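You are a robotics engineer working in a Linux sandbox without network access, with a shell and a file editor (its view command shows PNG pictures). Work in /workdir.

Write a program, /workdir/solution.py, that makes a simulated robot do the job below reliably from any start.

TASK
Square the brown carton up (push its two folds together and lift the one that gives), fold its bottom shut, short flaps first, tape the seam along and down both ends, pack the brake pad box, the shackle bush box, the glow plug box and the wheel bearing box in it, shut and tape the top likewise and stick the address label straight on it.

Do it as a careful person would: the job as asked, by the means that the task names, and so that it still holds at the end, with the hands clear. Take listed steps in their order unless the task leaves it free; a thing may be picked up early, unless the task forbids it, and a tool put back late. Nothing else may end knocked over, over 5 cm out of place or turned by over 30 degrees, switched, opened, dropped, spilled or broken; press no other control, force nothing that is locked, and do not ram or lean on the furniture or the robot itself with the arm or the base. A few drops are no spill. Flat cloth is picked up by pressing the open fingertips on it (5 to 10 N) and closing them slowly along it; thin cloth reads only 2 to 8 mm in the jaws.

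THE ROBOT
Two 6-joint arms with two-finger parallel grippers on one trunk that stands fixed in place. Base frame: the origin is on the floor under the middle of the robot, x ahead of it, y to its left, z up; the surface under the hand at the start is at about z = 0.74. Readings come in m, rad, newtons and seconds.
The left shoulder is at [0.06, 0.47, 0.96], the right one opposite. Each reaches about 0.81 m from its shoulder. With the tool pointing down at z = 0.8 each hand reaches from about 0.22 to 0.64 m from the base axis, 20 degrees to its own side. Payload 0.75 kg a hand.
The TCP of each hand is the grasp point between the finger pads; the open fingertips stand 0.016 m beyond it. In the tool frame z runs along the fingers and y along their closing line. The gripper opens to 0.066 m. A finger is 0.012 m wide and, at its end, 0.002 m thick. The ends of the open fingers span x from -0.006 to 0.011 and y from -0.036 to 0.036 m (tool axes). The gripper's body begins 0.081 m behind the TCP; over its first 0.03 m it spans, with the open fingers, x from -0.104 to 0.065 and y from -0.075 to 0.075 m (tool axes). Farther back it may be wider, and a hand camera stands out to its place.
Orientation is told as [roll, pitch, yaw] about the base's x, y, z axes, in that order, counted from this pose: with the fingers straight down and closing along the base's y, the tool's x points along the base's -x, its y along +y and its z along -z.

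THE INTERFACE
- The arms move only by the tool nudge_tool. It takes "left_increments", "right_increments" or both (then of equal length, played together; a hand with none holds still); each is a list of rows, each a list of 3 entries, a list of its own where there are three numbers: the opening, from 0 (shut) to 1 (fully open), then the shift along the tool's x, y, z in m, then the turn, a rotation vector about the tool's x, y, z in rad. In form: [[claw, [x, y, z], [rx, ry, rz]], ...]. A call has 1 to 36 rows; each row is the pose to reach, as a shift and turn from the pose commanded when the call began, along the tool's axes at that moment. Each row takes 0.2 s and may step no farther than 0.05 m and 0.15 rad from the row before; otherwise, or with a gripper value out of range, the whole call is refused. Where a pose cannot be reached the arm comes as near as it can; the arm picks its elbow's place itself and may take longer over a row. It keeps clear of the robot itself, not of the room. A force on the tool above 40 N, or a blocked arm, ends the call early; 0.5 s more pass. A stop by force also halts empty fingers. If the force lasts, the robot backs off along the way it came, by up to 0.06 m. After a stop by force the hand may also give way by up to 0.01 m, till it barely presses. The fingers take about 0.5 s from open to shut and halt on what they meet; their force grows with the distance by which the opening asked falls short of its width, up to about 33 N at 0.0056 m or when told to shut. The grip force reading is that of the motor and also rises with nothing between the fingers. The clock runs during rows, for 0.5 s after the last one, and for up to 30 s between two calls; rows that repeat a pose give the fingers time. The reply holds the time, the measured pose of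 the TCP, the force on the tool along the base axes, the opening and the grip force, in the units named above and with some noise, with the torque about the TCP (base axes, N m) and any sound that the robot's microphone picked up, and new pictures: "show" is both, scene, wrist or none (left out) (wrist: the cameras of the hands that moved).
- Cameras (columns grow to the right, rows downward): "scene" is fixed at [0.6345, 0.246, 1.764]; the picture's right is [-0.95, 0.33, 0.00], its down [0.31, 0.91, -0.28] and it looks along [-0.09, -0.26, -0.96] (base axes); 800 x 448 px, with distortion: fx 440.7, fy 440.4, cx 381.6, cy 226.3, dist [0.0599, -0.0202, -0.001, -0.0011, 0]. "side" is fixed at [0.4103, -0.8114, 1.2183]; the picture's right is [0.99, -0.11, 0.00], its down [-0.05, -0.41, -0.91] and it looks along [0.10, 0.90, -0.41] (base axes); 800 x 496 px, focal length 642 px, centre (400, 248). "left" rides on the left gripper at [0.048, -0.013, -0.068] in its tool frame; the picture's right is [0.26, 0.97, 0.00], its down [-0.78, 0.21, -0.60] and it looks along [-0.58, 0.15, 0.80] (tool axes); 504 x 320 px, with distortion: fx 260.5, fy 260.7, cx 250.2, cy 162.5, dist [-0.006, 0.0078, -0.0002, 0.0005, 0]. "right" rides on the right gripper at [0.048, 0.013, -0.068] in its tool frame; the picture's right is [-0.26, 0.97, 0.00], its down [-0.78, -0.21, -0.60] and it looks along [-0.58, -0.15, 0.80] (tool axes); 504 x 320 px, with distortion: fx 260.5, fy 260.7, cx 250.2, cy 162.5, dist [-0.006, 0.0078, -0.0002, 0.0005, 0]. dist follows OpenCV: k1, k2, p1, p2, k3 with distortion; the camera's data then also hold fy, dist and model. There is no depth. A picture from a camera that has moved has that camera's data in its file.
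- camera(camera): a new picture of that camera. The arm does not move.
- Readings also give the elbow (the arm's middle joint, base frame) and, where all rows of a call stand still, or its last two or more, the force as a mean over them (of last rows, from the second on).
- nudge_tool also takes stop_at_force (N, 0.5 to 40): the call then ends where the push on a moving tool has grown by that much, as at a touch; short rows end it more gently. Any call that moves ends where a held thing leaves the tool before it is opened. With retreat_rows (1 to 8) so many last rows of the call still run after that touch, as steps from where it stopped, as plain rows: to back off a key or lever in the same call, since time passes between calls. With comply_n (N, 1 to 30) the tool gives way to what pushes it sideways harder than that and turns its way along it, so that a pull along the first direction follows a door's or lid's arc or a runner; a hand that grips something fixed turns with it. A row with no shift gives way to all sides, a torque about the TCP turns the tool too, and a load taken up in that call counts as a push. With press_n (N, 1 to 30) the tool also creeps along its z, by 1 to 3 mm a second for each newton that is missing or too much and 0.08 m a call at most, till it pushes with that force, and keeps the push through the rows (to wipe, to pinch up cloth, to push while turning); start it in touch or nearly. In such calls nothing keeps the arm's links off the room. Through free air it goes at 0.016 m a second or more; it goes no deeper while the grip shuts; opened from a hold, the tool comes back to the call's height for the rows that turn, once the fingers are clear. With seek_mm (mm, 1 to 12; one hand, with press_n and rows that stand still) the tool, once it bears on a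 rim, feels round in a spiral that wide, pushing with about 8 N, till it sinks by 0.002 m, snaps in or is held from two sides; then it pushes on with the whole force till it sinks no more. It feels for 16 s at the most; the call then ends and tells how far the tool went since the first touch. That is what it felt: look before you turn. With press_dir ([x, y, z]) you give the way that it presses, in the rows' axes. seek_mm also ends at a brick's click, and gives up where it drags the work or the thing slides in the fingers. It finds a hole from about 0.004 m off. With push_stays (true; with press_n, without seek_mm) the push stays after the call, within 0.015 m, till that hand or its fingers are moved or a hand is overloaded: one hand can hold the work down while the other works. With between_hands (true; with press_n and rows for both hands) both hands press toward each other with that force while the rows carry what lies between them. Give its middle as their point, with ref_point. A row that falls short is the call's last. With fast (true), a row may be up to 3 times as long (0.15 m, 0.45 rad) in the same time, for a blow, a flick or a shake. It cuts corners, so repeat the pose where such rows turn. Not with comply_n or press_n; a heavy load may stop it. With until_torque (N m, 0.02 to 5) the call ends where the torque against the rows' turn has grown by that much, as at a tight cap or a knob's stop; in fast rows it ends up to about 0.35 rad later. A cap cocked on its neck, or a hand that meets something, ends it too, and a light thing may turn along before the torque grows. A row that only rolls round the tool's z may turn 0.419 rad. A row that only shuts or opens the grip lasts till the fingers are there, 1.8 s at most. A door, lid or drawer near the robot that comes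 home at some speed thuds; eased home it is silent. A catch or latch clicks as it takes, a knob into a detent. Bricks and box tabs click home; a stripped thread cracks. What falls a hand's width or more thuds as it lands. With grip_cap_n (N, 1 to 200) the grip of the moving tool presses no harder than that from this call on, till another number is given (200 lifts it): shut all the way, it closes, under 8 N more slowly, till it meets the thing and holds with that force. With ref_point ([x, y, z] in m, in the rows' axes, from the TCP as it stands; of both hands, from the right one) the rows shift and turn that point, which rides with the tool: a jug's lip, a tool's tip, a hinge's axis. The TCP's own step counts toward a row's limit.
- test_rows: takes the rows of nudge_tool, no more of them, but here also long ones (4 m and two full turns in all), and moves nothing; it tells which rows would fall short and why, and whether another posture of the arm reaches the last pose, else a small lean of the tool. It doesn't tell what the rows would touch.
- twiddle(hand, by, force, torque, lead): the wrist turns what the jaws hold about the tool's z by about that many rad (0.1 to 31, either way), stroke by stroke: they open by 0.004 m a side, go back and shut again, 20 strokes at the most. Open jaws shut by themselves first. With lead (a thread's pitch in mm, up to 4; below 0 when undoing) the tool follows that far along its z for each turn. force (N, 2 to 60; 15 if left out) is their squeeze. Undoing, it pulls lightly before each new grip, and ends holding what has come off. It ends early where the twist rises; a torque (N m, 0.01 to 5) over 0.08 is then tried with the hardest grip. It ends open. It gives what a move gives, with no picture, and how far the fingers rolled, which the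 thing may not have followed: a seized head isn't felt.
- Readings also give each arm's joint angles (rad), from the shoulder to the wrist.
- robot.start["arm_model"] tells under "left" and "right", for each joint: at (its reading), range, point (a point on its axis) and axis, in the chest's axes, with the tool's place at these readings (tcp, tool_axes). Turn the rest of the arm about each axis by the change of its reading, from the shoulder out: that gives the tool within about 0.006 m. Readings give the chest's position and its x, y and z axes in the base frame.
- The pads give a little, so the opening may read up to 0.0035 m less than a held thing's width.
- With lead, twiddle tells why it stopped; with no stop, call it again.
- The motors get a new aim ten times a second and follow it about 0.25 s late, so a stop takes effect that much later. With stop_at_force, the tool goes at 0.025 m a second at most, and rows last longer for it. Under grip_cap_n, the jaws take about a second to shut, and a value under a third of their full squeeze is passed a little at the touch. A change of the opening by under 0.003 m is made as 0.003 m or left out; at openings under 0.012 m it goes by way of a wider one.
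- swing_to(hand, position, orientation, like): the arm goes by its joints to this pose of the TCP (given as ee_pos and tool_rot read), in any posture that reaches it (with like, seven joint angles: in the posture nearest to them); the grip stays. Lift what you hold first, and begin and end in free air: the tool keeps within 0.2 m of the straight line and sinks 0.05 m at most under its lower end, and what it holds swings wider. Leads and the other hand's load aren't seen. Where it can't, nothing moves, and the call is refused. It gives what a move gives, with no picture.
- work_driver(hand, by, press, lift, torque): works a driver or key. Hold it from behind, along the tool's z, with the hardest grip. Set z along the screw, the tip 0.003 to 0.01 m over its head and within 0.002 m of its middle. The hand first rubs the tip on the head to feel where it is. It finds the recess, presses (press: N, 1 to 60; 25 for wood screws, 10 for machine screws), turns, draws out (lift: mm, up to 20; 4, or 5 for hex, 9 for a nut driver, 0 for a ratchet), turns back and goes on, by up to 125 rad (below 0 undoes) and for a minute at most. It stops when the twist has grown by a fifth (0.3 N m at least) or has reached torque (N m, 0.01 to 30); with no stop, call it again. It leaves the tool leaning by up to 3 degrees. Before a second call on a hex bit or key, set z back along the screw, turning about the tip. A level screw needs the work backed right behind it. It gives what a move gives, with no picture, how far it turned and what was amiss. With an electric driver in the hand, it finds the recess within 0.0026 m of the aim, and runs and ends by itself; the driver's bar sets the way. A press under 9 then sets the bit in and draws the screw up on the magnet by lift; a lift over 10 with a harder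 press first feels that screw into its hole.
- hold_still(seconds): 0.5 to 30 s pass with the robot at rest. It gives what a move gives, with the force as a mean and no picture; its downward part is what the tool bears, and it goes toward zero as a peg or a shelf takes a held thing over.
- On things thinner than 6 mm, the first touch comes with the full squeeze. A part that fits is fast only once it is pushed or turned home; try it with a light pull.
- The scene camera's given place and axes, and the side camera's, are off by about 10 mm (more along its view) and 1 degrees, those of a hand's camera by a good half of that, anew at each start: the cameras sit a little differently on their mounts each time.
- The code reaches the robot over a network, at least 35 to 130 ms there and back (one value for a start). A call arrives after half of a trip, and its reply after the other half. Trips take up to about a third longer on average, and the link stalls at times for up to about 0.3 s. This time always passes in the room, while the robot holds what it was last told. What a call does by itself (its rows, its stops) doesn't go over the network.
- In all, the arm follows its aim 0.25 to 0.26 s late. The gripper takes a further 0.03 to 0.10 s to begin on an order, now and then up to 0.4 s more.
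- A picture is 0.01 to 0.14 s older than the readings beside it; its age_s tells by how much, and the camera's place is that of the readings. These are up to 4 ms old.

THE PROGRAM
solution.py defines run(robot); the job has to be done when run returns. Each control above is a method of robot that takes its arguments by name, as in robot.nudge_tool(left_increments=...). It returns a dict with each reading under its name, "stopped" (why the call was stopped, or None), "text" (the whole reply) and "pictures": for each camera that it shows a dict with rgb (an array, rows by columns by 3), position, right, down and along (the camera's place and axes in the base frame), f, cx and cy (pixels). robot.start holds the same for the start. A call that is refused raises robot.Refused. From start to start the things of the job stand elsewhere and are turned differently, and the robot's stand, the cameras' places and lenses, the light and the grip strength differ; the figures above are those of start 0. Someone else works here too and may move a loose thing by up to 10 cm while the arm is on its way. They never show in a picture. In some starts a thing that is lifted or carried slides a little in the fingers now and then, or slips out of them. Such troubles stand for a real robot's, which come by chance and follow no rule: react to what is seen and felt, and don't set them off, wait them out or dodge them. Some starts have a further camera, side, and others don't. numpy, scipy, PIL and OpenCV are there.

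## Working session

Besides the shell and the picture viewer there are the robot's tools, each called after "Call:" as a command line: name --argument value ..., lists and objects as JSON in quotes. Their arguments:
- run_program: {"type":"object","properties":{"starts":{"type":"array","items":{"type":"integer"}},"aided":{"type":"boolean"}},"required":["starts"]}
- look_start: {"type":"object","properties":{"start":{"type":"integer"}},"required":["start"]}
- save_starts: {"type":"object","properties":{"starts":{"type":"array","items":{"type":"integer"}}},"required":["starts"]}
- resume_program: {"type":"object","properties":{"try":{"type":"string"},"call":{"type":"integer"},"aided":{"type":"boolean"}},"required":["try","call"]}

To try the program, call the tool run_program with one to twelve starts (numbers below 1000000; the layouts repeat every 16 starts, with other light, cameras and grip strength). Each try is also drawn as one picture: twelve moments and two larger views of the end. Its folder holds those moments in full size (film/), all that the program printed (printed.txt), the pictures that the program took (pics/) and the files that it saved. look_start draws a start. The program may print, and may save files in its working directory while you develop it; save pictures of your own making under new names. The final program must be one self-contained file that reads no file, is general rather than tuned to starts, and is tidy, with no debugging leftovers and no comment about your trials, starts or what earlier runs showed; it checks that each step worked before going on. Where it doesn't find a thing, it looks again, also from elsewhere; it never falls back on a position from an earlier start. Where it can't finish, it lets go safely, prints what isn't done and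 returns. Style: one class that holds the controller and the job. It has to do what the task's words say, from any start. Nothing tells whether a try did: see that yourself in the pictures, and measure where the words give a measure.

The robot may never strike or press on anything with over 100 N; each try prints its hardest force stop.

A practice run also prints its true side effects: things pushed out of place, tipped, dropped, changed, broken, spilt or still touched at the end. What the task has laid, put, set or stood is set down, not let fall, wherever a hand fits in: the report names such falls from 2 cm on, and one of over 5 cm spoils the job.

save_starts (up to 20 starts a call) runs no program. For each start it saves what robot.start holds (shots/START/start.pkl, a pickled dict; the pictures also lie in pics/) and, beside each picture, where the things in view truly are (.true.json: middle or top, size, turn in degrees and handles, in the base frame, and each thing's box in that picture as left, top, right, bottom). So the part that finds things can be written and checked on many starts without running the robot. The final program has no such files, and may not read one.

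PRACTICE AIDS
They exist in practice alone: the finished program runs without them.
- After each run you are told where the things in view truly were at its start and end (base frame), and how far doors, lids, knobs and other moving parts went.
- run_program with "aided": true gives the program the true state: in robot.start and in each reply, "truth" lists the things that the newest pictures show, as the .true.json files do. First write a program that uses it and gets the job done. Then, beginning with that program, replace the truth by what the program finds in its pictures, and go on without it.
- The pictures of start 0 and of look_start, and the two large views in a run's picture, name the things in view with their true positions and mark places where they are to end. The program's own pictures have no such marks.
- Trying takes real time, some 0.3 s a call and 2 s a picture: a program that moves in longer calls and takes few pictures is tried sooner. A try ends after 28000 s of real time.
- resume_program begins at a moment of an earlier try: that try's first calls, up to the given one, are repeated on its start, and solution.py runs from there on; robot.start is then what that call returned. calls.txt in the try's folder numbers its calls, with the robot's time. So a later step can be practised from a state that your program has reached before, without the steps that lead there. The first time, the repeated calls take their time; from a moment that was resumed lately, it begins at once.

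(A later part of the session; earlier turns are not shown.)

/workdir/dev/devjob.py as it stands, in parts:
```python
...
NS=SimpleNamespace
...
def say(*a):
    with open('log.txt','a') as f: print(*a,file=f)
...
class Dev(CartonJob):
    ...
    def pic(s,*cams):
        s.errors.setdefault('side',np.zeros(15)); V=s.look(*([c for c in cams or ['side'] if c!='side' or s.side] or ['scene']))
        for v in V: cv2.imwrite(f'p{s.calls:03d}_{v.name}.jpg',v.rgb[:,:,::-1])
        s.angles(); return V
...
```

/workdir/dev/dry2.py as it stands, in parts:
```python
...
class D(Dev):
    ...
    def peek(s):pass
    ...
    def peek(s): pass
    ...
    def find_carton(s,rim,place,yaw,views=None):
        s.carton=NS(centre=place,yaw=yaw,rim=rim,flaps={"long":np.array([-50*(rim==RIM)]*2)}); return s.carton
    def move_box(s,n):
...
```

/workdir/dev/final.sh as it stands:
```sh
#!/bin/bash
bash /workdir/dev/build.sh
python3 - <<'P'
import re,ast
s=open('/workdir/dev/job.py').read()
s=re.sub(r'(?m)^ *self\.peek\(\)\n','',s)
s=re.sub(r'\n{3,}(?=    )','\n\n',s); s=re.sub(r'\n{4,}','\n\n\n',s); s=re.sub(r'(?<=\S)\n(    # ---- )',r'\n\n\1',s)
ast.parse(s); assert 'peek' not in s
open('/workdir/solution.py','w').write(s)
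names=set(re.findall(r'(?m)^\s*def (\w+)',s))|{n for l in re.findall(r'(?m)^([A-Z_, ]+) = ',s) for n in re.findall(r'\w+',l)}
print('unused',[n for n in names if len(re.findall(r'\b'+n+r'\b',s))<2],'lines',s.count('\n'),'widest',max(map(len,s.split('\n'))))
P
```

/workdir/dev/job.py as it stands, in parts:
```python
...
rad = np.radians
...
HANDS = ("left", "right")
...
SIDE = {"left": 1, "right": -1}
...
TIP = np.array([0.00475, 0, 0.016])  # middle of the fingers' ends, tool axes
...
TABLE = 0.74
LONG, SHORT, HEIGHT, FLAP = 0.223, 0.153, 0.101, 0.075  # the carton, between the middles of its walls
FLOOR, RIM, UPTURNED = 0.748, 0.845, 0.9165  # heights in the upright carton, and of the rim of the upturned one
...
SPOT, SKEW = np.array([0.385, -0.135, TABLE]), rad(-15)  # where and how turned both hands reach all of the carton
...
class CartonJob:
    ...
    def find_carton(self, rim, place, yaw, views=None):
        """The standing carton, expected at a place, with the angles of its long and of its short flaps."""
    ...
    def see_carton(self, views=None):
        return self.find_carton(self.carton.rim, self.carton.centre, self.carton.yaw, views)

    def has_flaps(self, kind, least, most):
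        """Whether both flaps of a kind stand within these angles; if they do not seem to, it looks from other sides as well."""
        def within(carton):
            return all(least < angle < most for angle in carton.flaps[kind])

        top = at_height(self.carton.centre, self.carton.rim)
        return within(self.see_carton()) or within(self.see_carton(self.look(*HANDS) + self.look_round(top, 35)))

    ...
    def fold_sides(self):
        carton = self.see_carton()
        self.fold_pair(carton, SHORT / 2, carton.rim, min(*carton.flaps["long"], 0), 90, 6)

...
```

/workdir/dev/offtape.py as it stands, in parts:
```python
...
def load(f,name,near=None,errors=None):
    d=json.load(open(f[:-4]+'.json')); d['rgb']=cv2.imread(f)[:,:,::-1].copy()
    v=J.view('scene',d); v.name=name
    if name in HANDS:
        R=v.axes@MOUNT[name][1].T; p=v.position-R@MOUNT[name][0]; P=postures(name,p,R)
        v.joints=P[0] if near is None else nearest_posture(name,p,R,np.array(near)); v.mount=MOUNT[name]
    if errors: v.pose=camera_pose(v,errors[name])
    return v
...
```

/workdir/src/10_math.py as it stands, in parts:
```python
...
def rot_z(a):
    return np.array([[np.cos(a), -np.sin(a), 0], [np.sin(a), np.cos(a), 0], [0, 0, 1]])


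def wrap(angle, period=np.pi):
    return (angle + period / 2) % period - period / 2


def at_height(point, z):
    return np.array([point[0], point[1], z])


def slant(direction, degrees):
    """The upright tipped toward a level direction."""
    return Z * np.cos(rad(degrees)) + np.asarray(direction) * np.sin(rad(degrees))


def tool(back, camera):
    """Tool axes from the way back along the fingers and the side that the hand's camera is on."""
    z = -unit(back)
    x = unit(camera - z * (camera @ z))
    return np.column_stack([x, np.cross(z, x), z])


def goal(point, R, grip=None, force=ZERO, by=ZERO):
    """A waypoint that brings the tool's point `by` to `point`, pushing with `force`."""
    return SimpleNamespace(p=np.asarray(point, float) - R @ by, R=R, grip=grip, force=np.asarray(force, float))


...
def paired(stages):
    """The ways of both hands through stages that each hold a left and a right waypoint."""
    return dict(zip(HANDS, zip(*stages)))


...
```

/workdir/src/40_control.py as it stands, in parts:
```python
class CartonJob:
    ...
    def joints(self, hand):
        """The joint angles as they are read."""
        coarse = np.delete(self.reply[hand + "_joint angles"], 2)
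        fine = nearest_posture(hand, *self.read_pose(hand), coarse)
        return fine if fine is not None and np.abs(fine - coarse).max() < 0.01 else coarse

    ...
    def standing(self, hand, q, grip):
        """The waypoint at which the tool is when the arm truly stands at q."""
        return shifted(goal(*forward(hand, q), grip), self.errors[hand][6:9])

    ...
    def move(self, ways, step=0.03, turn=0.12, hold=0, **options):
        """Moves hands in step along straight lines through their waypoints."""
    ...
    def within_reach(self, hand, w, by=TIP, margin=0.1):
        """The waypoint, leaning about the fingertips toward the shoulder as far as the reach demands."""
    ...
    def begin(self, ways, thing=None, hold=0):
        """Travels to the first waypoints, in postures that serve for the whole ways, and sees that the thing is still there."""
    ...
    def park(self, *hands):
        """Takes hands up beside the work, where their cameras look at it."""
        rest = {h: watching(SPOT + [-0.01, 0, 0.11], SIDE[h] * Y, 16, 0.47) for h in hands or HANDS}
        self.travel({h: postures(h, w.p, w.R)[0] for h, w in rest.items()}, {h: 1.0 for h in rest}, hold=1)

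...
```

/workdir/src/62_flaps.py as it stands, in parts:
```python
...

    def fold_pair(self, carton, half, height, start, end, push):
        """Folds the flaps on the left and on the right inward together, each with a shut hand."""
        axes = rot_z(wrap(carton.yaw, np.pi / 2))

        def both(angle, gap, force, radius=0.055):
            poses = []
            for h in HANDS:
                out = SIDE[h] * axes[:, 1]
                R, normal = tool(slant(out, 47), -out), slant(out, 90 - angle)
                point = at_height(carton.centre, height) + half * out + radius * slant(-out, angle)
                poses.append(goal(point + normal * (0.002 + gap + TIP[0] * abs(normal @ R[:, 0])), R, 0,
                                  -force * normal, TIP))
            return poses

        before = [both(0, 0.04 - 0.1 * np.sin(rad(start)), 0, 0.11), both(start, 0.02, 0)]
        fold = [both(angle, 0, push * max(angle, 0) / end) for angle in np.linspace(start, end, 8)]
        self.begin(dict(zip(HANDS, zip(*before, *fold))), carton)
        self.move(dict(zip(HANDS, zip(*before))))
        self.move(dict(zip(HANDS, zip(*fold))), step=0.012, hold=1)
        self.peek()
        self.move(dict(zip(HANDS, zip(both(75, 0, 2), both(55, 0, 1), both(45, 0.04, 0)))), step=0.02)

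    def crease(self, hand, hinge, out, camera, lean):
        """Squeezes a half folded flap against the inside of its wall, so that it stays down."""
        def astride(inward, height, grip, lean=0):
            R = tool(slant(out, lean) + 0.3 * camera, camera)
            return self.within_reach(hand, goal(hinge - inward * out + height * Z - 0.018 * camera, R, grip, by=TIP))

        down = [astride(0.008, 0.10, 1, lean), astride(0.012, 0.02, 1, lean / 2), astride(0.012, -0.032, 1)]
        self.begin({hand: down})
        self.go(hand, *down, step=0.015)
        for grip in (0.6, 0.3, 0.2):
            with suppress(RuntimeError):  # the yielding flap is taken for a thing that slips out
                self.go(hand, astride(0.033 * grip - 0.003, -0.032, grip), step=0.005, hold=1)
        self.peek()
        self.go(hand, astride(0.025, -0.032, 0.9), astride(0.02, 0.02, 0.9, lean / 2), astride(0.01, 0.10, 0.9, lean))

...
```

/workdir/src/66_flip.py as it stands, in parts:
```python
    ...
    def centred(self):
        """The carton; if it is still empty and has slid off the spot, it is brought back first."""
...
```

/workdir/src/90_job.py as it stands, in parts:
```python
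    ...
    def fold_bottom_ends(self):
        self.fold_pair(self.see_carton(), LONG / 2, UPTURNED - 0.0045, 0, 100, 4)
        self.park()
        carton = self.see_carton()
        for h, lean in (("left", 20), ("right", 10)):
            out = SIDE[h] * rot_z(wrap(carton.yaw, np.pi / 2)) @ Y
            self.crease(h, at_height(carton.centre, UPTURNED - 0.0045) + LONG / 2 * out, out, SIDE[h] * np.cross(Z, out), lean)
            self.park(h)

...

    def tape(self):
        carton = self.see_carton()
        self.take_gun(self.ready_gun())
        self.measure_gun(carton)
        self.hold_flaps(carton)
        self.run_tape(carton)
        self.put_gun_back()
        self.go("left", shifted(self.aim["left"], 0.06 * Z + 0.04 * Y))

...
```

```bash
cd /workdir; cat dev/sub.py; python3 - <<'P'
import sys; sys.path.insert(0,'/workdir/dev')
s=open('src/62_flaps.py').read()
a=s.index("    def fold_pair"); b=s.index("    def crease")
new='''    def fold_pair(self, carton, half, height, start, end, push, first=None):
        """Folds the flaps on the left and on the right inward, each with a shut hand: together, or one hand first."""
        axes = rot_z(wrap(carton.yaw, np.pi / 2))

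        def both(angle, gap, force, radius=0.055):
            poses = []
            for h in HANDS:
                out = SIDE[h] * axes[:, 1]
                R, normal = tool(slant(out, 47), -out), slant(out, 90 - angle)
                point = at_height(carton.centre, height) + half * out + radius * slant(-out, angle)
                point += normal * (0.002 + gap + TIP[0] * abs(normal @ R[:, 0]))
                poses.append(self.within_reach(h, goal(point, R, 0, -force * normal, TIP), margin=0.02))
            return poses

        before = [both(0, 0.04 - 0.1 * np.sin(rad(start)), 0, 0.11), both(start, 0.02, 0)]
        fold = [both(angle, 0, push * max(angle, 0) / end) for angle in np.linspace(start, end, 8)]
        self.begin(paired(before + fold), carton)
        self.move(paired(before))
        for hands in [[first], [h for h in HANDS if h != first]] if first else [HANDS]:
            self.move({h: paired(fold)[h] for h in hands}, step=0.012, hold=1)
        self.peek()
        self.move(paired([both(75, 0, 2), both(55, 0, 1), both(45, 0.04, 0)]), step=0.02)

'''
open('src/62_flaps.py','w').write(s[:a]+new+s[b:])
s=open('src/90_job.py').read()
s=s.replace('''        carton = self.see_carton()
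        self.fold_pair(carton, SHORT / 2, carton.rim, min(*carton.flaps["long"], 0), 90, 6)
''','''        """If it has to be done again, the flap that lies lower goes first, and its hand holds the carton down."""
        carton = self.centred()
        right, left = carton.flaps["long"]
        first = ("right" if right > left else "left") if self.attempt else None
        self.fold_pair(carton, SHORT / 2, carton.rim, min(right, left, 0), 90, 6, first)
''')
s=s.replace('''    def tape(self):
        carton = self.see_carton()
''','''    def tape(self):
        carton = self.centred()
''')
open('src/90_job.py','w').write(s)
P
bash dev/final.sh; cat src/64_tape.py; grep -n "def standing_carton" -A32 src/*.py
```

```text
def sub(f,a,b):
    f=f if '/' in f or f=='solution.py' else __import__('glob').glob(f'/workdir/src/{f}*')[0]
    s=open(f).read(); assert s.count(a)==1,(a,s.count(a)); open(f,'w').write(s.replace(a,b))
def between(f,a,b,new):
    f=f if '/' in f else __import__('glob').glob(f'/workdir/src/{f}*')[0]
    s=open(f).read(); i=s.index(a); j=s.index(b,i+1) if b else len(s); open(f,'w').write(s[:i]+new+s[j:])
unused ['__init__'] lines 1833 widest 149

    # ---- Taping

    def hold_flaps(self, carton):
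        """Presses both long flaps shut with the open left hand, from the near end."""
        def pressing(turn, height, force):
            point = at_height(carton.centre, carton.rim + 0.002 + height) - 0.01 * e + aside * n
            return goal(point, tool(slant(rot_z(rad(turn)) @ -X, 46), Z), 1, -force * Z, TIP)

        (e, n, _), aside = rot_z(carton.yaw).T, 0
        for _ in range(3):
            way = self.easiest("left", [[self.within_reach("left", pressing(turn, 0.09, 0)), pressing(turn, 0.03, 4),
                                         pressing(turn, 0.002, 18)] for turn in (-22, -26, -30, -34)])
            self.begin({"left": way})
            self.go("left", *way, step=0.012, hold=1)
            astray = (self.pose("left")[0] - way[-1].p) @ n
            if abs(astray) < 0.006:
                return
            self.go("left", *way[1::-1], step=0.02)  # a finger has missed its flap, whose edge pushes the hand away
            aside -= 0.005 * np.sign(astray)
        raise RuntimeError("the long flaps do not go down together")

    def hold_side(self, carton):
        """Moves the left hand out of the tape's way, onto the left flap."""
        e, n, _ = rot_z(carton.yaw).T
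        R = tool(slant(n, 52), Z)

        def pressing(out, height, force):
            return goal(at_height(carton.centre, carton.rim + 0.002 + height) + out * n, R, 0, -force * Z, TIP)

        self.go("left", shifted(self.aim["left"], 0.035 * Z - 0.02 * e))
        self.go("left", shifted(self.aim["left"], 0.1 * n, 0))
        way = [pressing(0.08, 0.035, 0), pressing(0.058, 0.008, 0), pressing(0.058, 0.003, 18)]
        self.begin({"left": way})
        self.go("left", *way, step=0.012)

    def gun_arc(self, gun):
        """From the grasp of the lying gun to where it hangs clear, its nose staying on the table meanwhile."""
        for turn in rad([0, 2, -2, 4, -4, 6, -6, 8, -8, 10, -10]):  # the last joint cannot point the camera outward
            nose = at_height(gun.centre, TABLE) + rot_z(gun.yaw) @ (0.041 * X + 0.207 * rot_z(turn) @ X)
            ways = [(rot_z(gun.yaw + turn * (1 + share)) @ X, 82 - 55 * share) for share in np.linspace(0, 1, 7)]
            arc = [goal(nose + 0.209 * slant(-along, angle), tool(Z, along), 0) for along, angle in ways]
            arc += [shifted(arc[-1], 0.04 * Z), shifted(arc[-1], 0.17 * Z - 0.1 * ways[-1][0])]
            q, least = self.plan("right", arc)
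            if least > 0.05 and q[4] > 0:
                return arc
        raise RuntimeError("the tape gun lies out of reach")

    def take_gun(self, gun):
        """Lifts the gun in a light grip, so that it tips until its handle rests on the palm."""
        arc = self.gun_arc(gun)
        way = [shifted(arc[0], 0.08 * Z, 0.75), shifted(arc[0], ZERO, 0.75)]
        self.begin({"right": way + arc}, gun)
        self.go("right", *way, step=0.015, hold=1)
        self.grip("right", 0, hold=5, grip_cap_n=13)
        if not self.holds("right", 0.024):
            raise RuntimeError("the tape gun is not in the jaws")
        self.load["right"], self.gun_out = SimpleNamespace(weight=3, point=ZERO, middle=ZERO), True
        self.go("right", *arc[1:-1], step=0.018, hold=1)
        self.grip("right", 0, hold=2, grip_cap_n=200)
        self.go("right", arc[-1])

    def put_gun_back(self):
        """Lays the gun down a little short of its place, since it slides forward as it tips back."""
        arc = [shifted(w, -0.007 * rot_z(self.gun_rest.yaw) @ X) for w in self.gun_arc(self.gun_rest)[::-1]]
        self.begin({"right": arc})
        self.go("right", arc[1])
        self.go("right", arc[2], step=0.012, grip_cap_n=13)
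        self.load["right"] = None
        self.go("right", *arc[3:], step=0.015, hold=1)
        self.grip("right", 0.75, grip_cap_n=200)
        self.gun_out = False
        self.go("right", shifted(self.aim["right"], 0.12 * Z))

    def right_gun(self, gun):
        """Hangs a fallen gun from its handle, turns it round and lays it down in its place, by way of its edge if need be."""
        def rising(handle, axes, yaw, camera, lean):
            """The grip's way while the gun rolls up onto its nose."""
            way, across = [], rot_z(yaw) @ Y
            turn = spin((rad(70 - lean / 4) + np.arcsin(axes[2, 0])) / 8 * across)
            for share in np.linspace(0, 1, 9):
                handle = at_height(handle, TABLE - (gun_hull() @ axes[2]).min())
                pivot = handle + axes @ (ROLL if on_edge else ROLLER)
                R = spin(-rad(lean) * share * across) @ tool(Z, rot_z(camera) @ X)
                way.append(self.within_reach("right", goal(handle - 0.02 * axes[:, 0], R, 0, by=0.007 * Z), ZERO))
                handle, axes = pivot + turn @ (handle - pivot), turn @ axes
            return way

        def carrying(side, twist, turn):
            yaw = self.gun_rest.yaw + rad(turn + 12 * on_edge)
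            axes = rot_z(yaw) @ (rot_y(rad(-20)) @ rot_x(-np.pi / 2) if on_edge else np.eye(3))
            handle = self.gun_rest.handle + on_edge * np.array([-0.015, 0.06, 0])
            first, last = ((angle - outward) % (2 * np.pi) + outward for angle in (gun.yaw + side + rad(twist), yaw + side + reverse))
            up, down = rising(gun.handle, gun.axes, gun.yaw, first, 0), rising(handle, axes, yaw, last, 32)[::-1]
            round_ = [self.within_reach("right", goal(at_height(blend(up[-1], down[0], share).p, 1.07), tool(Z, rot_z(camera) @ X), 0))
                      for share, camera in np.linspace((0, first), (1, last), 7)]
            hinge, tilt = at_height(down[-1].p, TABLE) - 0.025 * rot_z(yaw) @ Y, spin(rad(36) * on_edge * rot_z(yaw) @ X)
            return up + round_ + [shifted(down[0], 0.04 * Z)] + down + [goal(hinge + tilt @ (down[-1].p - hinge), tilt @ down[-1].R, 0)]

        on_edge, reverse = abs(gun.axes[2, 2]) < 0.7, np.pi * ((rot_z(gun.yaw) @ Y @ gun.axes)[1:].sum() < 0)
        outward = np.arctan2(*(gun.handle - SHOULDER["right"])[1::-1])
        way = self.easiest("right", [carrying(side, twist, turn) for twist, turn, side in product((0, 14, -14), (0, -14, 14), (0, np.pi))])
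        reach = [self.within_reach("right", shifted(way[0], 0.12 * Z, 0.9)), shifted(way[0], ZERO, 0.9)]
        self.begin({"right": reach + way}, gun)
        self.go("right", *reach, step=0.015, hold=1)
        self.grip("right", 0, hold=5, grip_cap_n=13)
        self.peek()
        if not self.holds("right", 0.032 if on_edge else 0.024):
            raise RuntimeError("the tape gun is not in the jaws")
        self.go("right", *way[1:10], step=0.018, hold=3)
        self.peek()
        self.grip("right", 0, hold=2, grip_cap_n=200)
        self.go("right", *way[10:18], step=0.02)
        self.peek()
        self.go("right", *way[18:], step=0.015, hold=1, grip_cap_n=13)
        self.peek()
        self.grip("right", 0.8, grip_cap_n=200)
        self.peek()
        self.go("right", *[shifted(self.aim["right"], rise * Z - 0.04 * self.aim["right"].R[:, 2]) for rise in (0, 0.1)], step=0.015)

    def ready_gun(self):
        """The gun, lying as the hand has to take it."""
        for _ in range(3):
            gun = self.find_gun()
            if gun.axes[2, 2] > 0.97 and abs(gun.yaw) < rad(30):
                return gun
            self.right_gun(gun)
        raise RuntimeError("the tape gun does not lie ready")

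    def seat_gun(self, row):
        middle, axes = (part[0] for part in gun_in_hand(row[None]))
        self.gun = SimpleNamespace(axes=axes, roller=middle + axes @ ROLLER)
        self.load["right"] = SimpleNamespace(weight=4, point=self.gun.roller, middle=middle + axes @ [0.093, 0.018, 0])

    def gun_goal(self, carton, along, height, lean, pull=0, press=0, aside=0):
        """The waypoint that holds the gun's roller over the seam, the gun leaning back toward the robot."""
        e, n, _ = rot_z(carton.yaw).T
        down, ahead = -slant(-e, lean), slant(e, 90 - lean)
        R = np.column_stack([down, ahead, np.cross(down, ahead)]) @ self.gun.axes.T
        roller = at_height(carton.centre, carton.rim + 0.014 + height) + along * e + aside * n
        return goal(roller, R, 0, -pull * e - press * Z, self.gun.roller)

    def measure_gun(self, carton):
        """Holds the gun up as for taping, and sees with the left hand's camera how it sits in the jaws."""
        self.seat_gun(SEAT)
        beside, over = self.gun_goal(carton, 0.085, 0.08, 15, aside=-0.24), self.gun_goal(carton, 0.04, 0.08, 15)
        self.begin({"right": [beside, over, self.gun_goal(carton, -LONG / 2, -0.058, 50)]})
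        self.go("right", over, hold=1)
        views = []
        for turn, lean in ((-20, 70), (45, 55)):
            self.begin({"left": [watching(at_height(self.spot, carton.rim + 0.16), rot_z(rad(turn)) @ Y, lean, 0.33)]}, hold=1)
            views += self.look("left")
        p, R = self.pose("right")
        found = fit(views, partial(held_gun, p=p, R=R), SEAT, [0.025, 0.025, rad(20), rad(4)], 3000)
        self.park("left")
        self.go("right", beside)
        if found.quality < 0.45:
            raise RuntimeError("the tape gun does not sit in the jaws as it should")
        self.seat_gun(found.row)

    def run_tape(self, carton):
        end, at = LONG / 2 + 0.0135, partial(self.gun_goal, carton)

        def do(*stages, step=0.008):
            self.go("right", *[at(*stage) for stage in stages], step=step, turn=0.06, hold=1)
            self.peek()

        approach = [at(end - 0.04, 0.0, 15, aside=-0.24), at(end + 0.02, -0.04, 2, aside=-0.13), at(end + 0.015, -0.054, -1)]
        self.begin({"right": approach + [at(0, 0, 16), at(-end, -0.052, 62)]})
        self.go("right", *approach, step=0.02, turn=0.08, hold=1)
        self.peek()
        # The soft shoulder lets the roller stray sideways under load, so the stages aim off by as much.
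        self.heard = ""
        do((end, -0.054, -5, 8, 0, -0.008))
        do((end, -0.035, -3, 8, -1, -0.009))
        if "rip" not in self.heard:
            raise RuntimeError("the tape has not caught on the far end")
        self.heard = ""
        do((end, -0.012, 0, 7, -2, -0.011), (end - 0.002, 0.008, 4, 4, -2, -0.014))
        do((end - 0.014, 0.01, 6, 2, 0, -0.011), (end - 0.022, 0, 8, 2, 10, -0.008), (end - 0.07, 0, 14, 2, 10, -0.003))
        self.hold_side(carton)
        if "snap" in self.heard:
            raise RuntimeError("the tape has parted")
        do((0.02, 0, 16, 2, 10), (-0.04, 0, 20, 2, 10, 0.003), (-end + 0.01, 0, 44, 1, 10, 0.007))
        do((-end - 0.012, 0.002, 47, 1, 3, 0.003), (-end - 0.028, 0, 52, 1, 0))
        do((-end - 0.02, -0.022, 60, 0, 1), (-end - 0.008, -0.031, 62, 0, 1), (-end, -0.032, 62, -7, 1, 0.002))
        do((-end, -0.052, 62, -7, 2, 0.004))
        do((-end, -0.052, 42, -7, 2, 0.004))
        do((-end, -0.052, 32, -7, 2, 0.004))
        do((-end - 0.045, -0.052, 32), (-end - 0.05, 0.02, 22))
        self.go("right", at(-end - 0.04, 0.075, 15, aside=-0.03), at(-0.06, 0.08, 15, aside=-0.22))
src/30_vision.py:159:def standing_carton(rows, rim):
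src/30_vision.py-160-    """Rows: x, y, yaw, the angle between the walls, and how far the right, far, left and near flaps are folded in."""
src/30_vision.py-161-    walls = sleeve(np.c_[rows[:, :2], np.full(len(rows), TABLE)], LONG * heading(rows[:, 2]),
src/30_vision.py-162-                   SHORT * heading(rows[:, 2] + rows[:, 3]), (rim - TABLE) * Z)
src/30_vision.py-163-    corner, side, up = np.moveaxis(walls, 2, 0)
src/30_vision.py-164-    along, angles = side / np.linalg.norm(side, axis=2, keepdims=True), rows[:, 4:, None]
src/30_vision.py-165-    hinge = corner + up + 0.003 * along - np.outer([0, 0.005, 0, 0.005], Z)
src/30_vision.py-166-    flaps = np.stack([hinge, side - 0.006 * along, FLAP * (Z * np.cos(angles) + np.cross(Z, along) * np.sin(angles))], 2)
src/30_vision.py-167-    return np.hstack([walls, flaps]), {}
src/30_vision.py-168-
src/30_vision.py-169-
src/30_vision.py-170-def colour_patch(rows, size, colour):
src/30_vision.py-171-    """Rows: x and y of a box, whichever way it is turned."""
src/30_vision.py-172-    centre = np.c_[rows, np.full(len(rows), TABLE + 0.7 * size[2])][:, None]
src/30_vision.py-173-    return None, {colour: centre + disc(ZERO, (0.01, 0.022), [0], 8), "no " + colour: centre + disc(ZERO, [0.08], [0])}
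src/30_vision.py-174-
src/30_vision.py-175-
src/30_vision.py-176-def lying_box(rows, size, colour):
src/30_vision.py-177-    """Rows: x, y, yaw and the height of the box's underside."""
src/30_vision.py-178-    along = heading(rows[:, 2])
src/30_vision.py-179-    end = np.c_[rows[:, :2], rows[:, 3] + size[2] / 2] - size[0] / 2 * along
src/30_vision.py-180-    points = placed(rows, grid((-0.45, 0.45, 7), (-0.43, 0.43, 5), (0.1, 0.92, 3)) * size, 0) + rows[:, None, 3:] * Z
src/30_vision.py-181-    return sleeve(end, size[1] * np.cross(Z, along), size[2] * Z, size[0] * along), {colour: points, colour + " white": points}
src/30_vision.py-182-
src/30_vision.py-183-
src/30_vision.py-184-def box_found(found):
src/30_vision.py-185-    """The block that a fit of lying_box stands for."""
src/30_vision.py-186-    size = found.model.keywords["size"]
src/30_vision.py-187-    return SimpleNamespace(**vars(found), **vars(block(at_height(found.row, found.row[3] + size[2] / 2), rot_z(found.row[2]), size)))
src/30_vision.py-188-
src/30_vision.py-189-
src/30_vision.py-190-def disc(centre, radii, heights, count=14):
src/30_vision.py-191-    return np.array([[centre[0] + r * np.cos(a), centre[1] + r * np.sin(a), z]
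```

```bash
cd /workdir; cat runs/138_start139/printed.txt; sed -n 160,215p runs/138_start139/calls.txt | cut -c1-150; cat dev/devjob.py
```

```text
square the carton up: the fold did not give
fold the bottom's long flaps: the left hand cannot go the way from [ 0.41 -0.04  1.03]
fold the bottom's long flaps: the left hand cannot go the way from [ 0.41 -0.04  1.03]
fold the bottom's long flaps: the left hand cannot go the way from [ 0.41 -0.04  1.03]
Not done: fold the bottom's long flaps, tape the bottom, turn the carton over, spread the top's long flaps, make room for packing, pack the brake pad box, pack the shackle bush box, pack the glow plug box, pack the wheel bearing box, bring the carton back, fold the top's short flaps, fold the top's long flaps, tape the top, stick the label on
160 328.9 s camera
161 329.0 s camera
162 337.3 s nudge_tool
163 338.9 s nudge_tool
164 338.9 s camera
165 339.0 s camera
166 339.1 s camera
167 341.2 s nudge_tool
168 345.1 s nudge_tool
169 346.9 s nudge_tool
170 352.9 s nudge_tool
171 354.9 s nudge_tool
172 355.0 s camera
173 355.1 s camera
174 355.1 s camera
175 359.0 s nudge_tool
176 359.1 s camera
177 359.2 s camera
178 359.3 s camera
179 362.1 s nudge_tool
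180 364.5 s camera
181 364.5 s camera
182 364.6 s camera
183 367.1 s nudge_tool
184 368.5 s nudge_tool
185 369.9 s nudge_tool
186 371.3 s nudge_tool
187 372.5 s nudge_tool
188 372.6 s camera
189 372.7 s camera
190 372.8 s camera
191 376.9 s nudge_tool
192 377.0 s camera
193 377.1 s camera
194 377.2 s camera
195 380.3 s nudge_tool
196 382.4 s camera
197 382.5 s camera
198 382.6 s camera
199 385.0 s nudge_tool
200 386.4 s nudge_tool
201 387.8 s nudge_tool
202 389.3 s nudge_tool
203 390.4 s nudge_tool
204 390.5 s camera
205 390.6 s camera
206 390.7 s camera
207 395.3 s nudge_tool
208 395.4 s camera
209 395.4 s camera
210 395.5 s camera
211 398.5 s nudge_tool
212 401.1 s camera
213 401.2 s camera
214 401.3 s camera
215 403.6 s nudge_tool
import sys,os,pickle,glob,traceback; sys.path.insert(0,'/workdir/dev')
from job import *
import job
NS=SimpleNamespace
np.set_printoptions(linewidth=200,suppress=True,precision=3)
def say(*a):
    with open('log.txt','a') as f: print(*a,file=f)
def carton_truth(T):
    """centre, axes (long, across, up the tube), shear and flap angles from the parts in view"""
    T={n.replace('brown carton ','').replace('brown carton','front wall'):t for n,t in T.items() if n.startswith('brown carton') and 'centre' in t}
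    th=[t['now'] if n!='back wall' else 180-t['now'] for n,t in T.items() if n in('left wall','right wall','back wall')]; th=th[0] if th else 88.
    e=np.array([np.cos(rad(th)),np.sin(rad(th)),0]); n=np.array([-e[1],e[0],0])
    W={'front':(-0.0765*e,-Y),'back':(0.0765*e,Y),'left':(-0.1115*X,n),'right':(0.1115*X,-n)}; A=[];B=[];fl={}
    for k,t in T.items():
        w=k.split(); c,o=W[w[0]]
        if w[1]!='wall':
            s=1 if w[1]=='top' else -1; a=rad(t['now']); c=c+s*Z*((0.0505 if w[0] in('front','back') else 0.047)+0.0375*np.cos(a))-o*0.0375*np.sin(a); fl[w[0],w[1]]=t['now']
        A.append(c); B.append(t['centre'])
    if len(A)<3: return None
    A=np.array(A); B=np.array(B); U,S,V=np.linalg.svd((B-B.mean(0)).T@(A-A.mean(0))); R=U@np.diag([1,1,-np.linalg.det(U@V)])@V
    c=B.mean(0)-R@A.mean(0)
    return NS(centre=c,R=R,shear=th,flaps={k:(R@W[k[0]][1],a) for k,a in fl.items()},res=np.abs(A@R.T+c-B).max(),n=len(A))
class Dev(CartonJob):
    peekcams=(); showlabel=False; quiet=False; aided=True
    def __init__(s,robot):
        s.calls=0; s.truth={}; s.known={t['name']:t for t in robot.start.get('truth',[])}
        super().__init__(robot); s.side='side' in robot.start.get('pictures',{})
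        job.fit=s.fit; job.tape_contrast=s.tape_contrast; job.print=lambda *a:say('PRINT',*a)
    def call(s,name,**k):
        try: r=super().call(name,**k)
        except s.robot.Refused as e: s.calls+=1; say('!!',s.calls,'refused',name,str(e)[:150]); raise
        s.calls+=1
        if name=='camera' and 'truth' in r: s.truth.update({t['name']:t for t in r['truth']}); s.known.update(s.truth)
        if name!='camera': s.truth={}
        n=[l for l in r['text'].split('\n') if not l.startswith(('left_','right_','chest','clock','left joints','right joints','stops so'))]
        s.notes=n if name!='camera' else []
        if r.get('stopped') or 'out of reach' in r['text']: say('!!',s.calls,s.caller(),r.get('stopped'),*n)
        return r
    def caller(s,skip=("play","move","go","grip","travel","begin","do","call","caller","fit","seek","<lambda>","<genexpr>","search","swing")):
        return [f.name for f in traceback.extract_stack() if f.name not in skip][-1]
    def play(s,commands,hold,**k):
        super().play(commands,hold,**k)
        if s.quiet: return
        o=f'{s.calls} t{s.reply["clock"]:.0f} {s.caller()}'
        for h in commands:
            p,R=s.pose(h); o+=f' {h[0]}:{np.round(p,3).tolist()} e{np.round((p-s.aim[h].p)*1000).astype(int).tolist()} F{np.round(s.reply[h+"_ft_force"]).astype(int).tolist()} o{s.opening(h):.3f}'
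        say(o.replace(', ',','),*[x[:90] for x in s.notes])
    def tape_contrast(s,views,*a):
        c=TC(views,*a); say('   ~tape',np.round(c.mean(0).filled(np.nan),1).tolist(),'views',np.round(c.mean(1).filled(np.nan),1).tolist()); return c
    def fit(s,views,model,start,spread,crowd=1200,outline=None):
        f=FIT(views,model,start,spread,crowd,outline); m=getattr(model,'func',model).__name__; kw=getattr(model,'keywords',{}); r=f.row; err=''
        def E(T,per=np.pi): return 'err %.0f %.0f %.1f'%(*(1e3*(r[:2]-T[:2])),np.degrees(wrap(r[2]-T[2],per)))
        try:
            K=s.known
            if m=='colour_patch': return f
            if m in('lying_carton','standing_carton'):
                c=carton_truth(s.truth) or carton_truth(K); e=c.R[:,0]; a=np.arctan2(e[1],e[0])
                if m=='lying_carton':
                    a=wrap(a-np.pi/2); err=E(np.r_[(c.centre+0.075*np.cos(rad(c.shear))*rot_z(a)@Y)[:2],a])+' shear %.0f/%.0f'%(np.degrees(r[3]),c.shear)
                else:
                    a=r[2]+wrap(a-r[2]); F=[]
                    for d in (-Y,X,Y,-X):
                        g=[x for (w,k),(n,x) in c.flaps.items() if n@rot_z(a)@d>0.8 and (k=='top')==(c.R[2,2]>0)]; F.append('%.0f'%g[0] if g else '?')
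                    err=E(np.r_[c.centre[:2],a])+' shear %.0f/%.0f flaps '%(np.degrees(r[3]),c.shear)+' '.join('%.0f/%s'%x for x in zip(np.degrees(r[4:]),F))
            if m=='lying_box':
                n=[n for n in BOXES if BOX_COLOURS[n]==kw['colour']][0]; t=K[n]; m=n[:5]; err=E(np.r_[t['centre'][:2],rad(t['yaw'])],np.pi/(1+('wheel' in n)))+f" z{t['centre'][2]} t{t['tilt']} c{f.shares[kw['colour']]:.2f}"
            if m=='lying_gun': t=K['red tape gun']; err=E(np.r_[t['handles'][0][:2],rad(t['yaw'])])
            if m=='fallen_gun': t=K['red tape gun']; h=resting_gun(r[None])[0][0]; err=f"dip {np.degrees(r[3]):.0f} tilt {np.degrees(r[4]):.0f}/{t['tilt']} err {np.round(1e3*(h-t['handles'][0]))} {np.degrees(wrap(r[2]-rad(t['yaw']),2*np.pi)):.0f} "+' '.join('%.2f'%x for x in f.shares.values())
            if 'label' in m: t=K['address label']; err=E(np.r_[t['centre'][:2],rad(t['yaw']+90)])+f" z{t['centre'][2]} t{t['tilt']} w{f.shares['white']:.2f}"
            if m=='held_gun':
                a,b=gun_in_hand(r[None]); err=f"roller {kw['p']+kw['R']@(a[0]+b[0]@ROLLER)} d {np.degrees(r[2]):.1f}"; s.gun_true()
        except Exception as e: err='?'
        say('   ~',s.caller(),m,len(views),r[:2].round(3),'%.0f'%np.degrees(r[2]) if len(r)>2 else '','q%.2f'%f.quality,err)
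        if len(views)<16 and s.calls!=getattr(s,'recorded',0): s.recorded=s.calls; s.record(m,views,row=r,start=start,spread=spread,model=model)
        return f
    def pic(s,*cams):
        s.errors.setdefault('side',np.zeros(15)); V=s.look(*([c for c in cams or ['side'] if c!='side' or s.side] or ['scene']))
        for v in V: cv2.imwrite(f'p{s.calls:03d}_{v.name}.jpg',v.rgb[:,:,::-1])
        s.angles(); return V
    def angles(s):
        c=carton_truth(s.truth)
        if c: say('     carton',c.centre,'long',c.R[:,0].round(2),'up',c.R[:,2].round(2),'shear',c.shear,' '.join(f'{k[0][0]}{k[1][0]}={a:.0f}' for k,(o,a) in sorted(c.flaps.items(),key=lambda x:x[0][::-1])),'res %.3f'%c.res)
        return c
    def record(s,kind,views,**k):
        V=[NS(**{**vars(v),'rgb':cv2.imencode('.jpg',v.rgb,[cv2.IMWRITE_JPEG_QUALITY,97,cv2.IMWRITE_JPEG_SAMPLING_FACTOR,cv2.IMWRITE_JPEG_SAMPLING_FACTOR_444])[1]}) for v in views]
        pickle.dump(dict(kind=kind,views=V,truth=dict(s.truth),known=dict(s.known),errors=s.errors,**k),open(f'rec{s.calls:03d}_{kind}.pkl','wb'))
    def calibrate(s):
        s.quiet=True; V=super().calibrate(); s.quiet=False; s.record('survey',V); say('calibrated',*[np.degrees(s.errors[h][:6]).round(1) for h in HANDS]); return V
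    def save(s):
        pickle.dump({k:v for k,v in s.__dict__.items() if k not in('robot','reply','views')},open(f'state{s.calls}.pkl','wb')); say('SAVED',s.calls)
    def restore(s,run,n):
        s.__dict__.update(pickle.load(open(f'/workdir/runs/{run}/state{n}.pkl','rb'))); s.reply=s.robot.start
    def peek(s):
        if s.caller(('caller','peek','do')) not in s.peeking: return
        s.pic(*s.peekcams); s.show_boxes()
        if s.load['right']: s.gun_true()
        t=s.truth.get('address label')
        if t and 'label' in s.caller(('caller','peek')): say('      label',t['centre'],t['yaw'],t['tilt'],t['foot_top_z'])
    peeking=()
    def gun_true(s):
        t=s.truth.get('red tape gun')
        if not t: return
        c=np.array(t['centre']); hp=np.array(t['handles'][0]); d=unit(c-hp); p,R=s.pose('right'); best=None
        for a in np.arange(-60,60,0.25):
            gy=-unit(R[:,1]-d*(R[:,1]@d)); gz=spin(d*rad(a))@np.cross(d,gy); e=abs(np.degrees(np.arccos(gz[2]))-t['tilt'])+0.15*abs(a)
            if best is None or e<best[0]: best=(e,gz)
        gz=best[1]; gx=spin(-gz*np.arctan2(0.018,0.093))@d; gy=np.cross(gz,gx); ro=hp+0.235*gx-0.033*gy; g=R.T@gx
        k=carton_truth(s.truth); rel=''
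        if k: e=k.R[:,0]*np.sign(k.R[0,0]); rel='along %.0f left %.0f up %.0f'%(1e3*(ro-k.centre)@e,1e3*(ro-k.centre)@np.cross(Z,e),1e3*((ro-k.centre)[2]-0.0645))
        say('     roller',ro,rel,'lean %.0f'%np.degrees(np.arctan2(np.hypot(*gx[:2])*np.sign(gx[0]),-gx[2])),'d %.1f'%np.degrees(np.arctan2(g[2],g[0])),'gx.y %.3f'%g[1],'hp',R.T@(hp-p)); return R.T@(hp-p),R.T@np.column_stack([gx,gy,gz])
    def show_boxes(s):
        if any(n in BOXES for n in s.truth): say('     ',*[f"{n[:5]} {t['centre']} {t['yaw']:.0f} t{t['tilt']}" for n,t in s.truth.items() if n in BOXES])
    def withdraw(s):
        say('WITHDRAW',s.calls); s.pic('scene'); super().withdraw()
    def all(s,first=0,last=99):
        for i,step in list(enumerate(s.steps()))[first:last]:
            say('==',i,step[0]); ok=s.accomplish(*step)
            if s.attempt: say('TRIES',s.attempt+1)
            if not ok: say('FAILED',step[0]); s.pic('scene','side'); return
            s.save()
        say('FINISHED',s.calls); s.pic('scene','side')
FIT=job.fit; TC=job.tape_contrast
```

```bash
cd /workdir; python3 -c "
import pickle; e=pickle.load(open('/tmp/e139.pkl','rb')); print(type(e), e if not isinstance(e,tuple) else [type(x) for x in e])"; cp /tmp/e139.pkl dev/; python3 - <<'P'
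s=open('/workdir/dev/dry2.py').read()
s=s.replace('s.carton=NS(centre=place,yaw=yaw,rim=rim,flaps={"long":np.array([-50*(rim==RIM)]*2)}); return s.carton','s.carton=NS(centre=place,yaw=yaw,rim=rim,flaps={"long":np.array([-50*(rim==RIM)]*2)}); return s.carton')
open('/workdir/dev/dry2.py','w').write(s)
P
time python3 dev/dry2.py 11 0 5
```

```text
<class 'dict'> {'left': array([-0.00137353,  0.00165268, -0.00137823,  0.00254026, -0.02042192,
       -0.03499126, -0.0020012 ,  0.00213992, -0.00040705, -0.00058008,
        0.00049713, -0.00213241,  0.00509518,  0.00177884,  0.00077071]), 'right': array([-0.01589279, -0.00741328,  0.00390011,  0.05746544,  0.01801636,
        0.01157025,  0.00607114, -0.00030227, -0.00124116,  0.00246295,
       -0.00866917,  0.0061363 , -0.00372034,  0.00381925,  0.00069349]), 'scene': array([ 0.        ,  0.        ,  0.        ,  0.        ,  0.        ,
        0.        ,  0.00517071,  0.00264263, -0.00342226,  0.        ,
        0.        ,  0.        ,  0.00202115,  0.00014464, -0.00798109])}
11 spot [ 0.385 -0.155] t842 [[-0.017  0.   ] yaw -31>-4 22N] {'move_box.set_down:r glow p': 6}
0 spot [ 0.395 -0.129] t877 [[-0.02  0.  ] yaw -3>0 22N] {'open_flat:l feeder': 5}
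5 spot [ 0.385 -0.135] t930 [[-0.004  0.   ] yaw 16>4 22N] {}
real	0m41.400s
user	0m39.508s
sys	0m0.307s
```

```bash
cd /workdir; cat > solution.py <<'P'
import sys; sys.path.insert(0,'/workdir/dev')
from devjob import *
def run(robot):
    j=Dev(robot); j.peeking=('fold_pair',)
    try:
        j.errors=pickle.load(open('/workdir/dev/e139.pkl','rb'))
        for h in HANDS: j.posture[h]=j.joints(h)+j.errors[h][:6]; j.aim[h]=j.standing(h,j.posture[h],1.0); j.adrift.add(h)
        j.park()
        j.spot=np.array([0.385,-0.155,TABLE])
        j.find_carton(UPTURNED,j.spot,SKEW); j.pic('scene')
        j.attempt=1; j.fold_sides(); j.park(); say('flaps ok',j.has_flaps('long',25,180)); j.pic('scene','side')
        j.centred(); j.pic('scene')
    except Exception as e: say('CRASHED',traceback.format_exc())
P
```

```text
(no output)
```

Call:
resume_program --try "138_start139" --call 174 --aided true

```text
start 139: the program ran to its end; ended at 407 s after 34 calls; force stops 0; side effects: none; picture: runs/139_start139/film.png
truly, at the start (base frame, m): brake pad box middle [0.254, 0.094, 0.759], turned 94.0 degrees; brown carton inside top [0.382, -0.177, 0.818], turned -121.0 degrees; shackle bush box middle [0.588, 0.168, 0.76], turned 123.0 degrees; glow plug box middle [0.345, 0.042, 0.752], turned 115.0 degrees; wheel bearing box middle [0.454, -0.004, 0.751], turned -84.0 degrees; address label middle [0.34, 0.179, 0.815], turned -85.0 degrees; label feeder middle [0.366, 0.182, 0.777], turned -85.0 degrees; brown carton back bottom flap middle [0.268, -0.284, 0.751], turned to 0.0 degrees (shut 90.0, open 0.0); brown carton back wall middle [0.344, -0.329, 0.751], turned to 178.0 degrees (shut 90.0, open 0.0); brown carton right bottom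 flap middle [0.253, -0.316, 0.744], turned to -0.0 degrees (shut 90.0, open 0.0); brown carton front bottom flap middle [0.344, -0.155, 0.742], turned to 0.0 degrees (shut 90.0, open 0.0); brown carton right wall middle [0.326, -0.359, 0.744], turned to 2.0 degrees (shut 90.0, open 0.0); brown carton left bottom flap middle [0.365, -0.126, 0.748], turned to 0.0 degrees (shut 90.0, open 0.0); brown carton left wall middle [0.438, -0.169, 0.748], turned to 2.0 degrees (shut 90.0, open 0.0); brown carton back top flap middle [0.421, -0.374, 0.751], turned to 0.0 degrees (shut 90.0, open 0.0); brown carton right top flap middle [0.4, -0.402, 0.744], turned to -0.0 degrees (shut 90.0, open 0.0)
truly, at the end (base frame, m): brown carton middle [0.36, -0.236, 0.866], turned -15.0 degrees; brake pad box middle [0.254, 0.094, 0.759], turned 94.0 degrees; brown carton inside top [0.38, -0.162, 0.911], turned -15.0 degrees; shackle bush box middle [0.588, 0.168, 0.76], turned 123.0 degrees; glow plug box middle [0.345, 0.042, 0.752], turned 115.0 degrees; wheel bearing box middle [0.534, -0.025, 0.751], turned -91.0 degrees; address label middle [0.34, 0.179, 0.815], turned -85.0 degrees; brown carton front bottom flap middle [0.368, -0.207, 0.941], turned to 51.8 degrees (shut 90.0, open 0.0); brown carton back bottom flap middle [0.387, -0.113, 0.944], turned to 45.8 degrees (shut 90.0, open 0.0); brown carton right bottom flap middle [0.448, -0.182, 0.914], turned to 89.5 degrees (shut 90.0, open 0.0); brown carton back wall middle [0.394, -0.086, 0.866], turned to 88.0 degrees (shut 90.0, open 0.0); label feeder middle [0.366, 0.182, 0.777], turned -85.0 degrees; brown carton left bottom flap middle [0.306, -0.141, 0.914], turned to 88.5 degrees (shut 90.0, open 0.0); brown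 carton right wall middle [0.485, -0.19, 0.866], turned to 92.0 degrees (shut 90.0, open 0.0); red tape gun middle [0.409, -0.531, 0.769], turned 2.0 degrees; brown carton left wall middle [0.269, -0.133, 0.866], turned to 92.0 degrees (shut 90.0, open 0.0)
truly, parts that move: brown carton back bottom flap turns from 90 (shut) to 0 (open) degrees: 0 at the start, -2.2 to 90.3 on the way, 45.8 at the end; brown carton back wall turns from 90 (shut) to 0 (open) degrees: 178 at the start, 45 to 178 on the way, 88 at the end; brown carton right bottom flap turns from 90 (shut) to 0 (open) degrees: -0 at the start, -0 to 159.2 on the way, 89.5 at the end; brown carton front bottom flap turns from 90 (shut) to 0 (open) degrees: 0 at the start, 0 to 90.3 on the way, 51.8 at the end; brown carton right wall turns from 90 (shut) to 0 (open) degrees: 2 at the start, 2 to 135 on the way, 92 at the end; brown carton left bottom flap turns from 90 (shut) to 0 (open) degrees: 0 at the start, 0 to 153.7 on the way, 88.5 at the end; brown carton left wall turns from 90 (shut) to 0 (open) degrees: 2 at the start, 2 to 135 on the way, 92 at the end; brown carton back top flap turns from 90 (shut) to 0 (open) degrees: 0 at the start, -9.3 to 1.4 on the way, 0.2 at the end
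```

```bash
cd /workdir; cp dev/final_v138.py solution.py; cat runs/139_start139/log.txt | cut -c1-220
```

```text
3 t358 park l:[0.372,0.139,1.125] e[-1,-2,1] F[-4,4,-3] o0.066 r:[0.381,-0.408,1.123] e[0,1,0] F[5,1,3] o0.066
   ~ find_carton standing_carton 3 [ 0.375 -0.175] -16 q0.84 err 2 2 -0.1 shear 91/92 flaps 46/47 86/90 24/24 84/88
     carton [ 0.372 -0.177  0.866] long [ 0.96 -0.27  0.  ] up [ 0. -0. -1.] shear 92.4 bb=24 fb=47 lb=88 rb=90 ft=1 res 0.001
   ~ find_carton standing_carton 3 [ 0.375 -0.174] -15 q0.84 err 2 3 0.4 shear 91/92 flaps 44/47 89/90 24/24 84/88
8 t367 slide l:[0.414,-0.033,0.966] e[2,0,4] F[-4,4,0] o0.000 r:[0.336,-0.315,0.959] e[-1,0,-1] F[4,0,-1] o0.066
   ~ confirm standing_carton 3 [ 0.373 -0.174] -16 q0.85 err 1 2 -0.6 shear 91/92 flaps 44/47 89/90 24/24 84/88
12 t369 slide l:[0.402,-0.077,0.865] e[2,1,0] F[-8,8,0] o0.000 r:[0.35,-0.273,0.863] e[1,-2,0] F[-3,-1,2] o0.066
13 t371 slide l:[0.413,-0.057,0.863] e[2,-2,-2] F[7,-7,-2] o0.000 r:[0.357,-0.255,0.862] e[-1,0,-1] F[4,2,-3] o0.066
14 t373 centred l:[0.423,-0.018,0.965] e[0,-3,2] F[1,0,-3] o0.000 r:[0.349,-0.298,0.96] e[2,-2,0] F[0,2,-4] o0.066
16 t380 park l:[0.373,0.14,1.123] e[0,0,-1] F[5,-6,4] o0.066 r:[0.383,-0.409,1.121] e[2,0,-2] F[-5,0,-4] o0.066
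   ~ find_carton standing_carton 3 [ 0.381 -0.157] -15 q0.85 err 3 1 0.1 shear 92/92 flaps 47/47 86/89 24/24 -8/88
21 t389 fold_pair l:[0.416,-0.024,1.033] e[0,1,-1] F[-6,6,-2] o0.000 r:[0.347,-0.29,1.034] e[2,-1,0] F[5,0,0] o0.000
   ~ confirm standing_carton 3 [ 0.38  -0.157] -15 q0.71 err 2 2 0.0 shear 92/92 flaps 47/47 86/89 24/24 -8/88
25 t391 fold_pair l:[0.408,-0.045,0.976] e[-2,-1,-3] F[1,1,2] o0.000 r:[0.353,-0.271,0.977] e[2,-1,-2] F[1,0,1] o0.000
26 t394 fold_pair r:[0.373,-0.192,0.931] e[2,0,1] F[1,-1,12] o0.000
27 t397 fold_pair l:[0.388,-0.124,0.931] e[-2,-2,2] F[-1,1,11] o0.000
     carton [ 0.377 -0.163  0.866] long [ 0.97 -0.25 -0.  ] up [ 0.  0. -1.] shear 92.1 bb=90 fb=90 lb=90 rb=90 bt=-1 ft=5 res 0.001
      brake [0.254, 0.094, 0.759] 94 t0 shack [0.588, 0.168, 0.76] 123 t0 glow  [0.345, 0.042, 0.752] 115 t0 wheel [0.534, -0.025, 0.751] -91 t0
29 t399 fold_pair l:[0.402,-0.077,0.992] e[0,0,-1] F[8,-10,1] o0.000 r:[0.36,-0.238,0.989] e[0,-1,-3] F[5,2,-2] o0.000
31 t407 park l:[0.372,0.141,1.123] e[-1,1,-1] F[4,-4,2] o0.066 r:[0.382,-0.408,1.122] e[1,0,-1] F[-3,1,-3] o0.066
   ~ find_carton standing_carton 3 [ 0.381 -0.159] -15 q0.85 err 4 2 -0.6 shear 92/92 flaps 52/52 85/90 47/46 84/88
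flaps ok True
     carton [ 0.377 -0.161  0.866] long [ 0.97 -0.26  0.  ] up [ 0.  0. -1.] shear 92.0 bb=46 fb=52 lb=88 rb=90 res 0.001
   ~ find_carton standing_carton 3 [ 0.38  -0.159] -15 q0.85 err 3 2 -0.6 shear 91/92 flaps 50/52 84/90 48/46 83/88
     carton [ 0.377 -0.161  0.866] long [ 0.97 -0.26  0.  ] up [ 0.  0. -1.] shear 92.0 bb=46 fb=52 lb=88 rb=90 res 0.001
```

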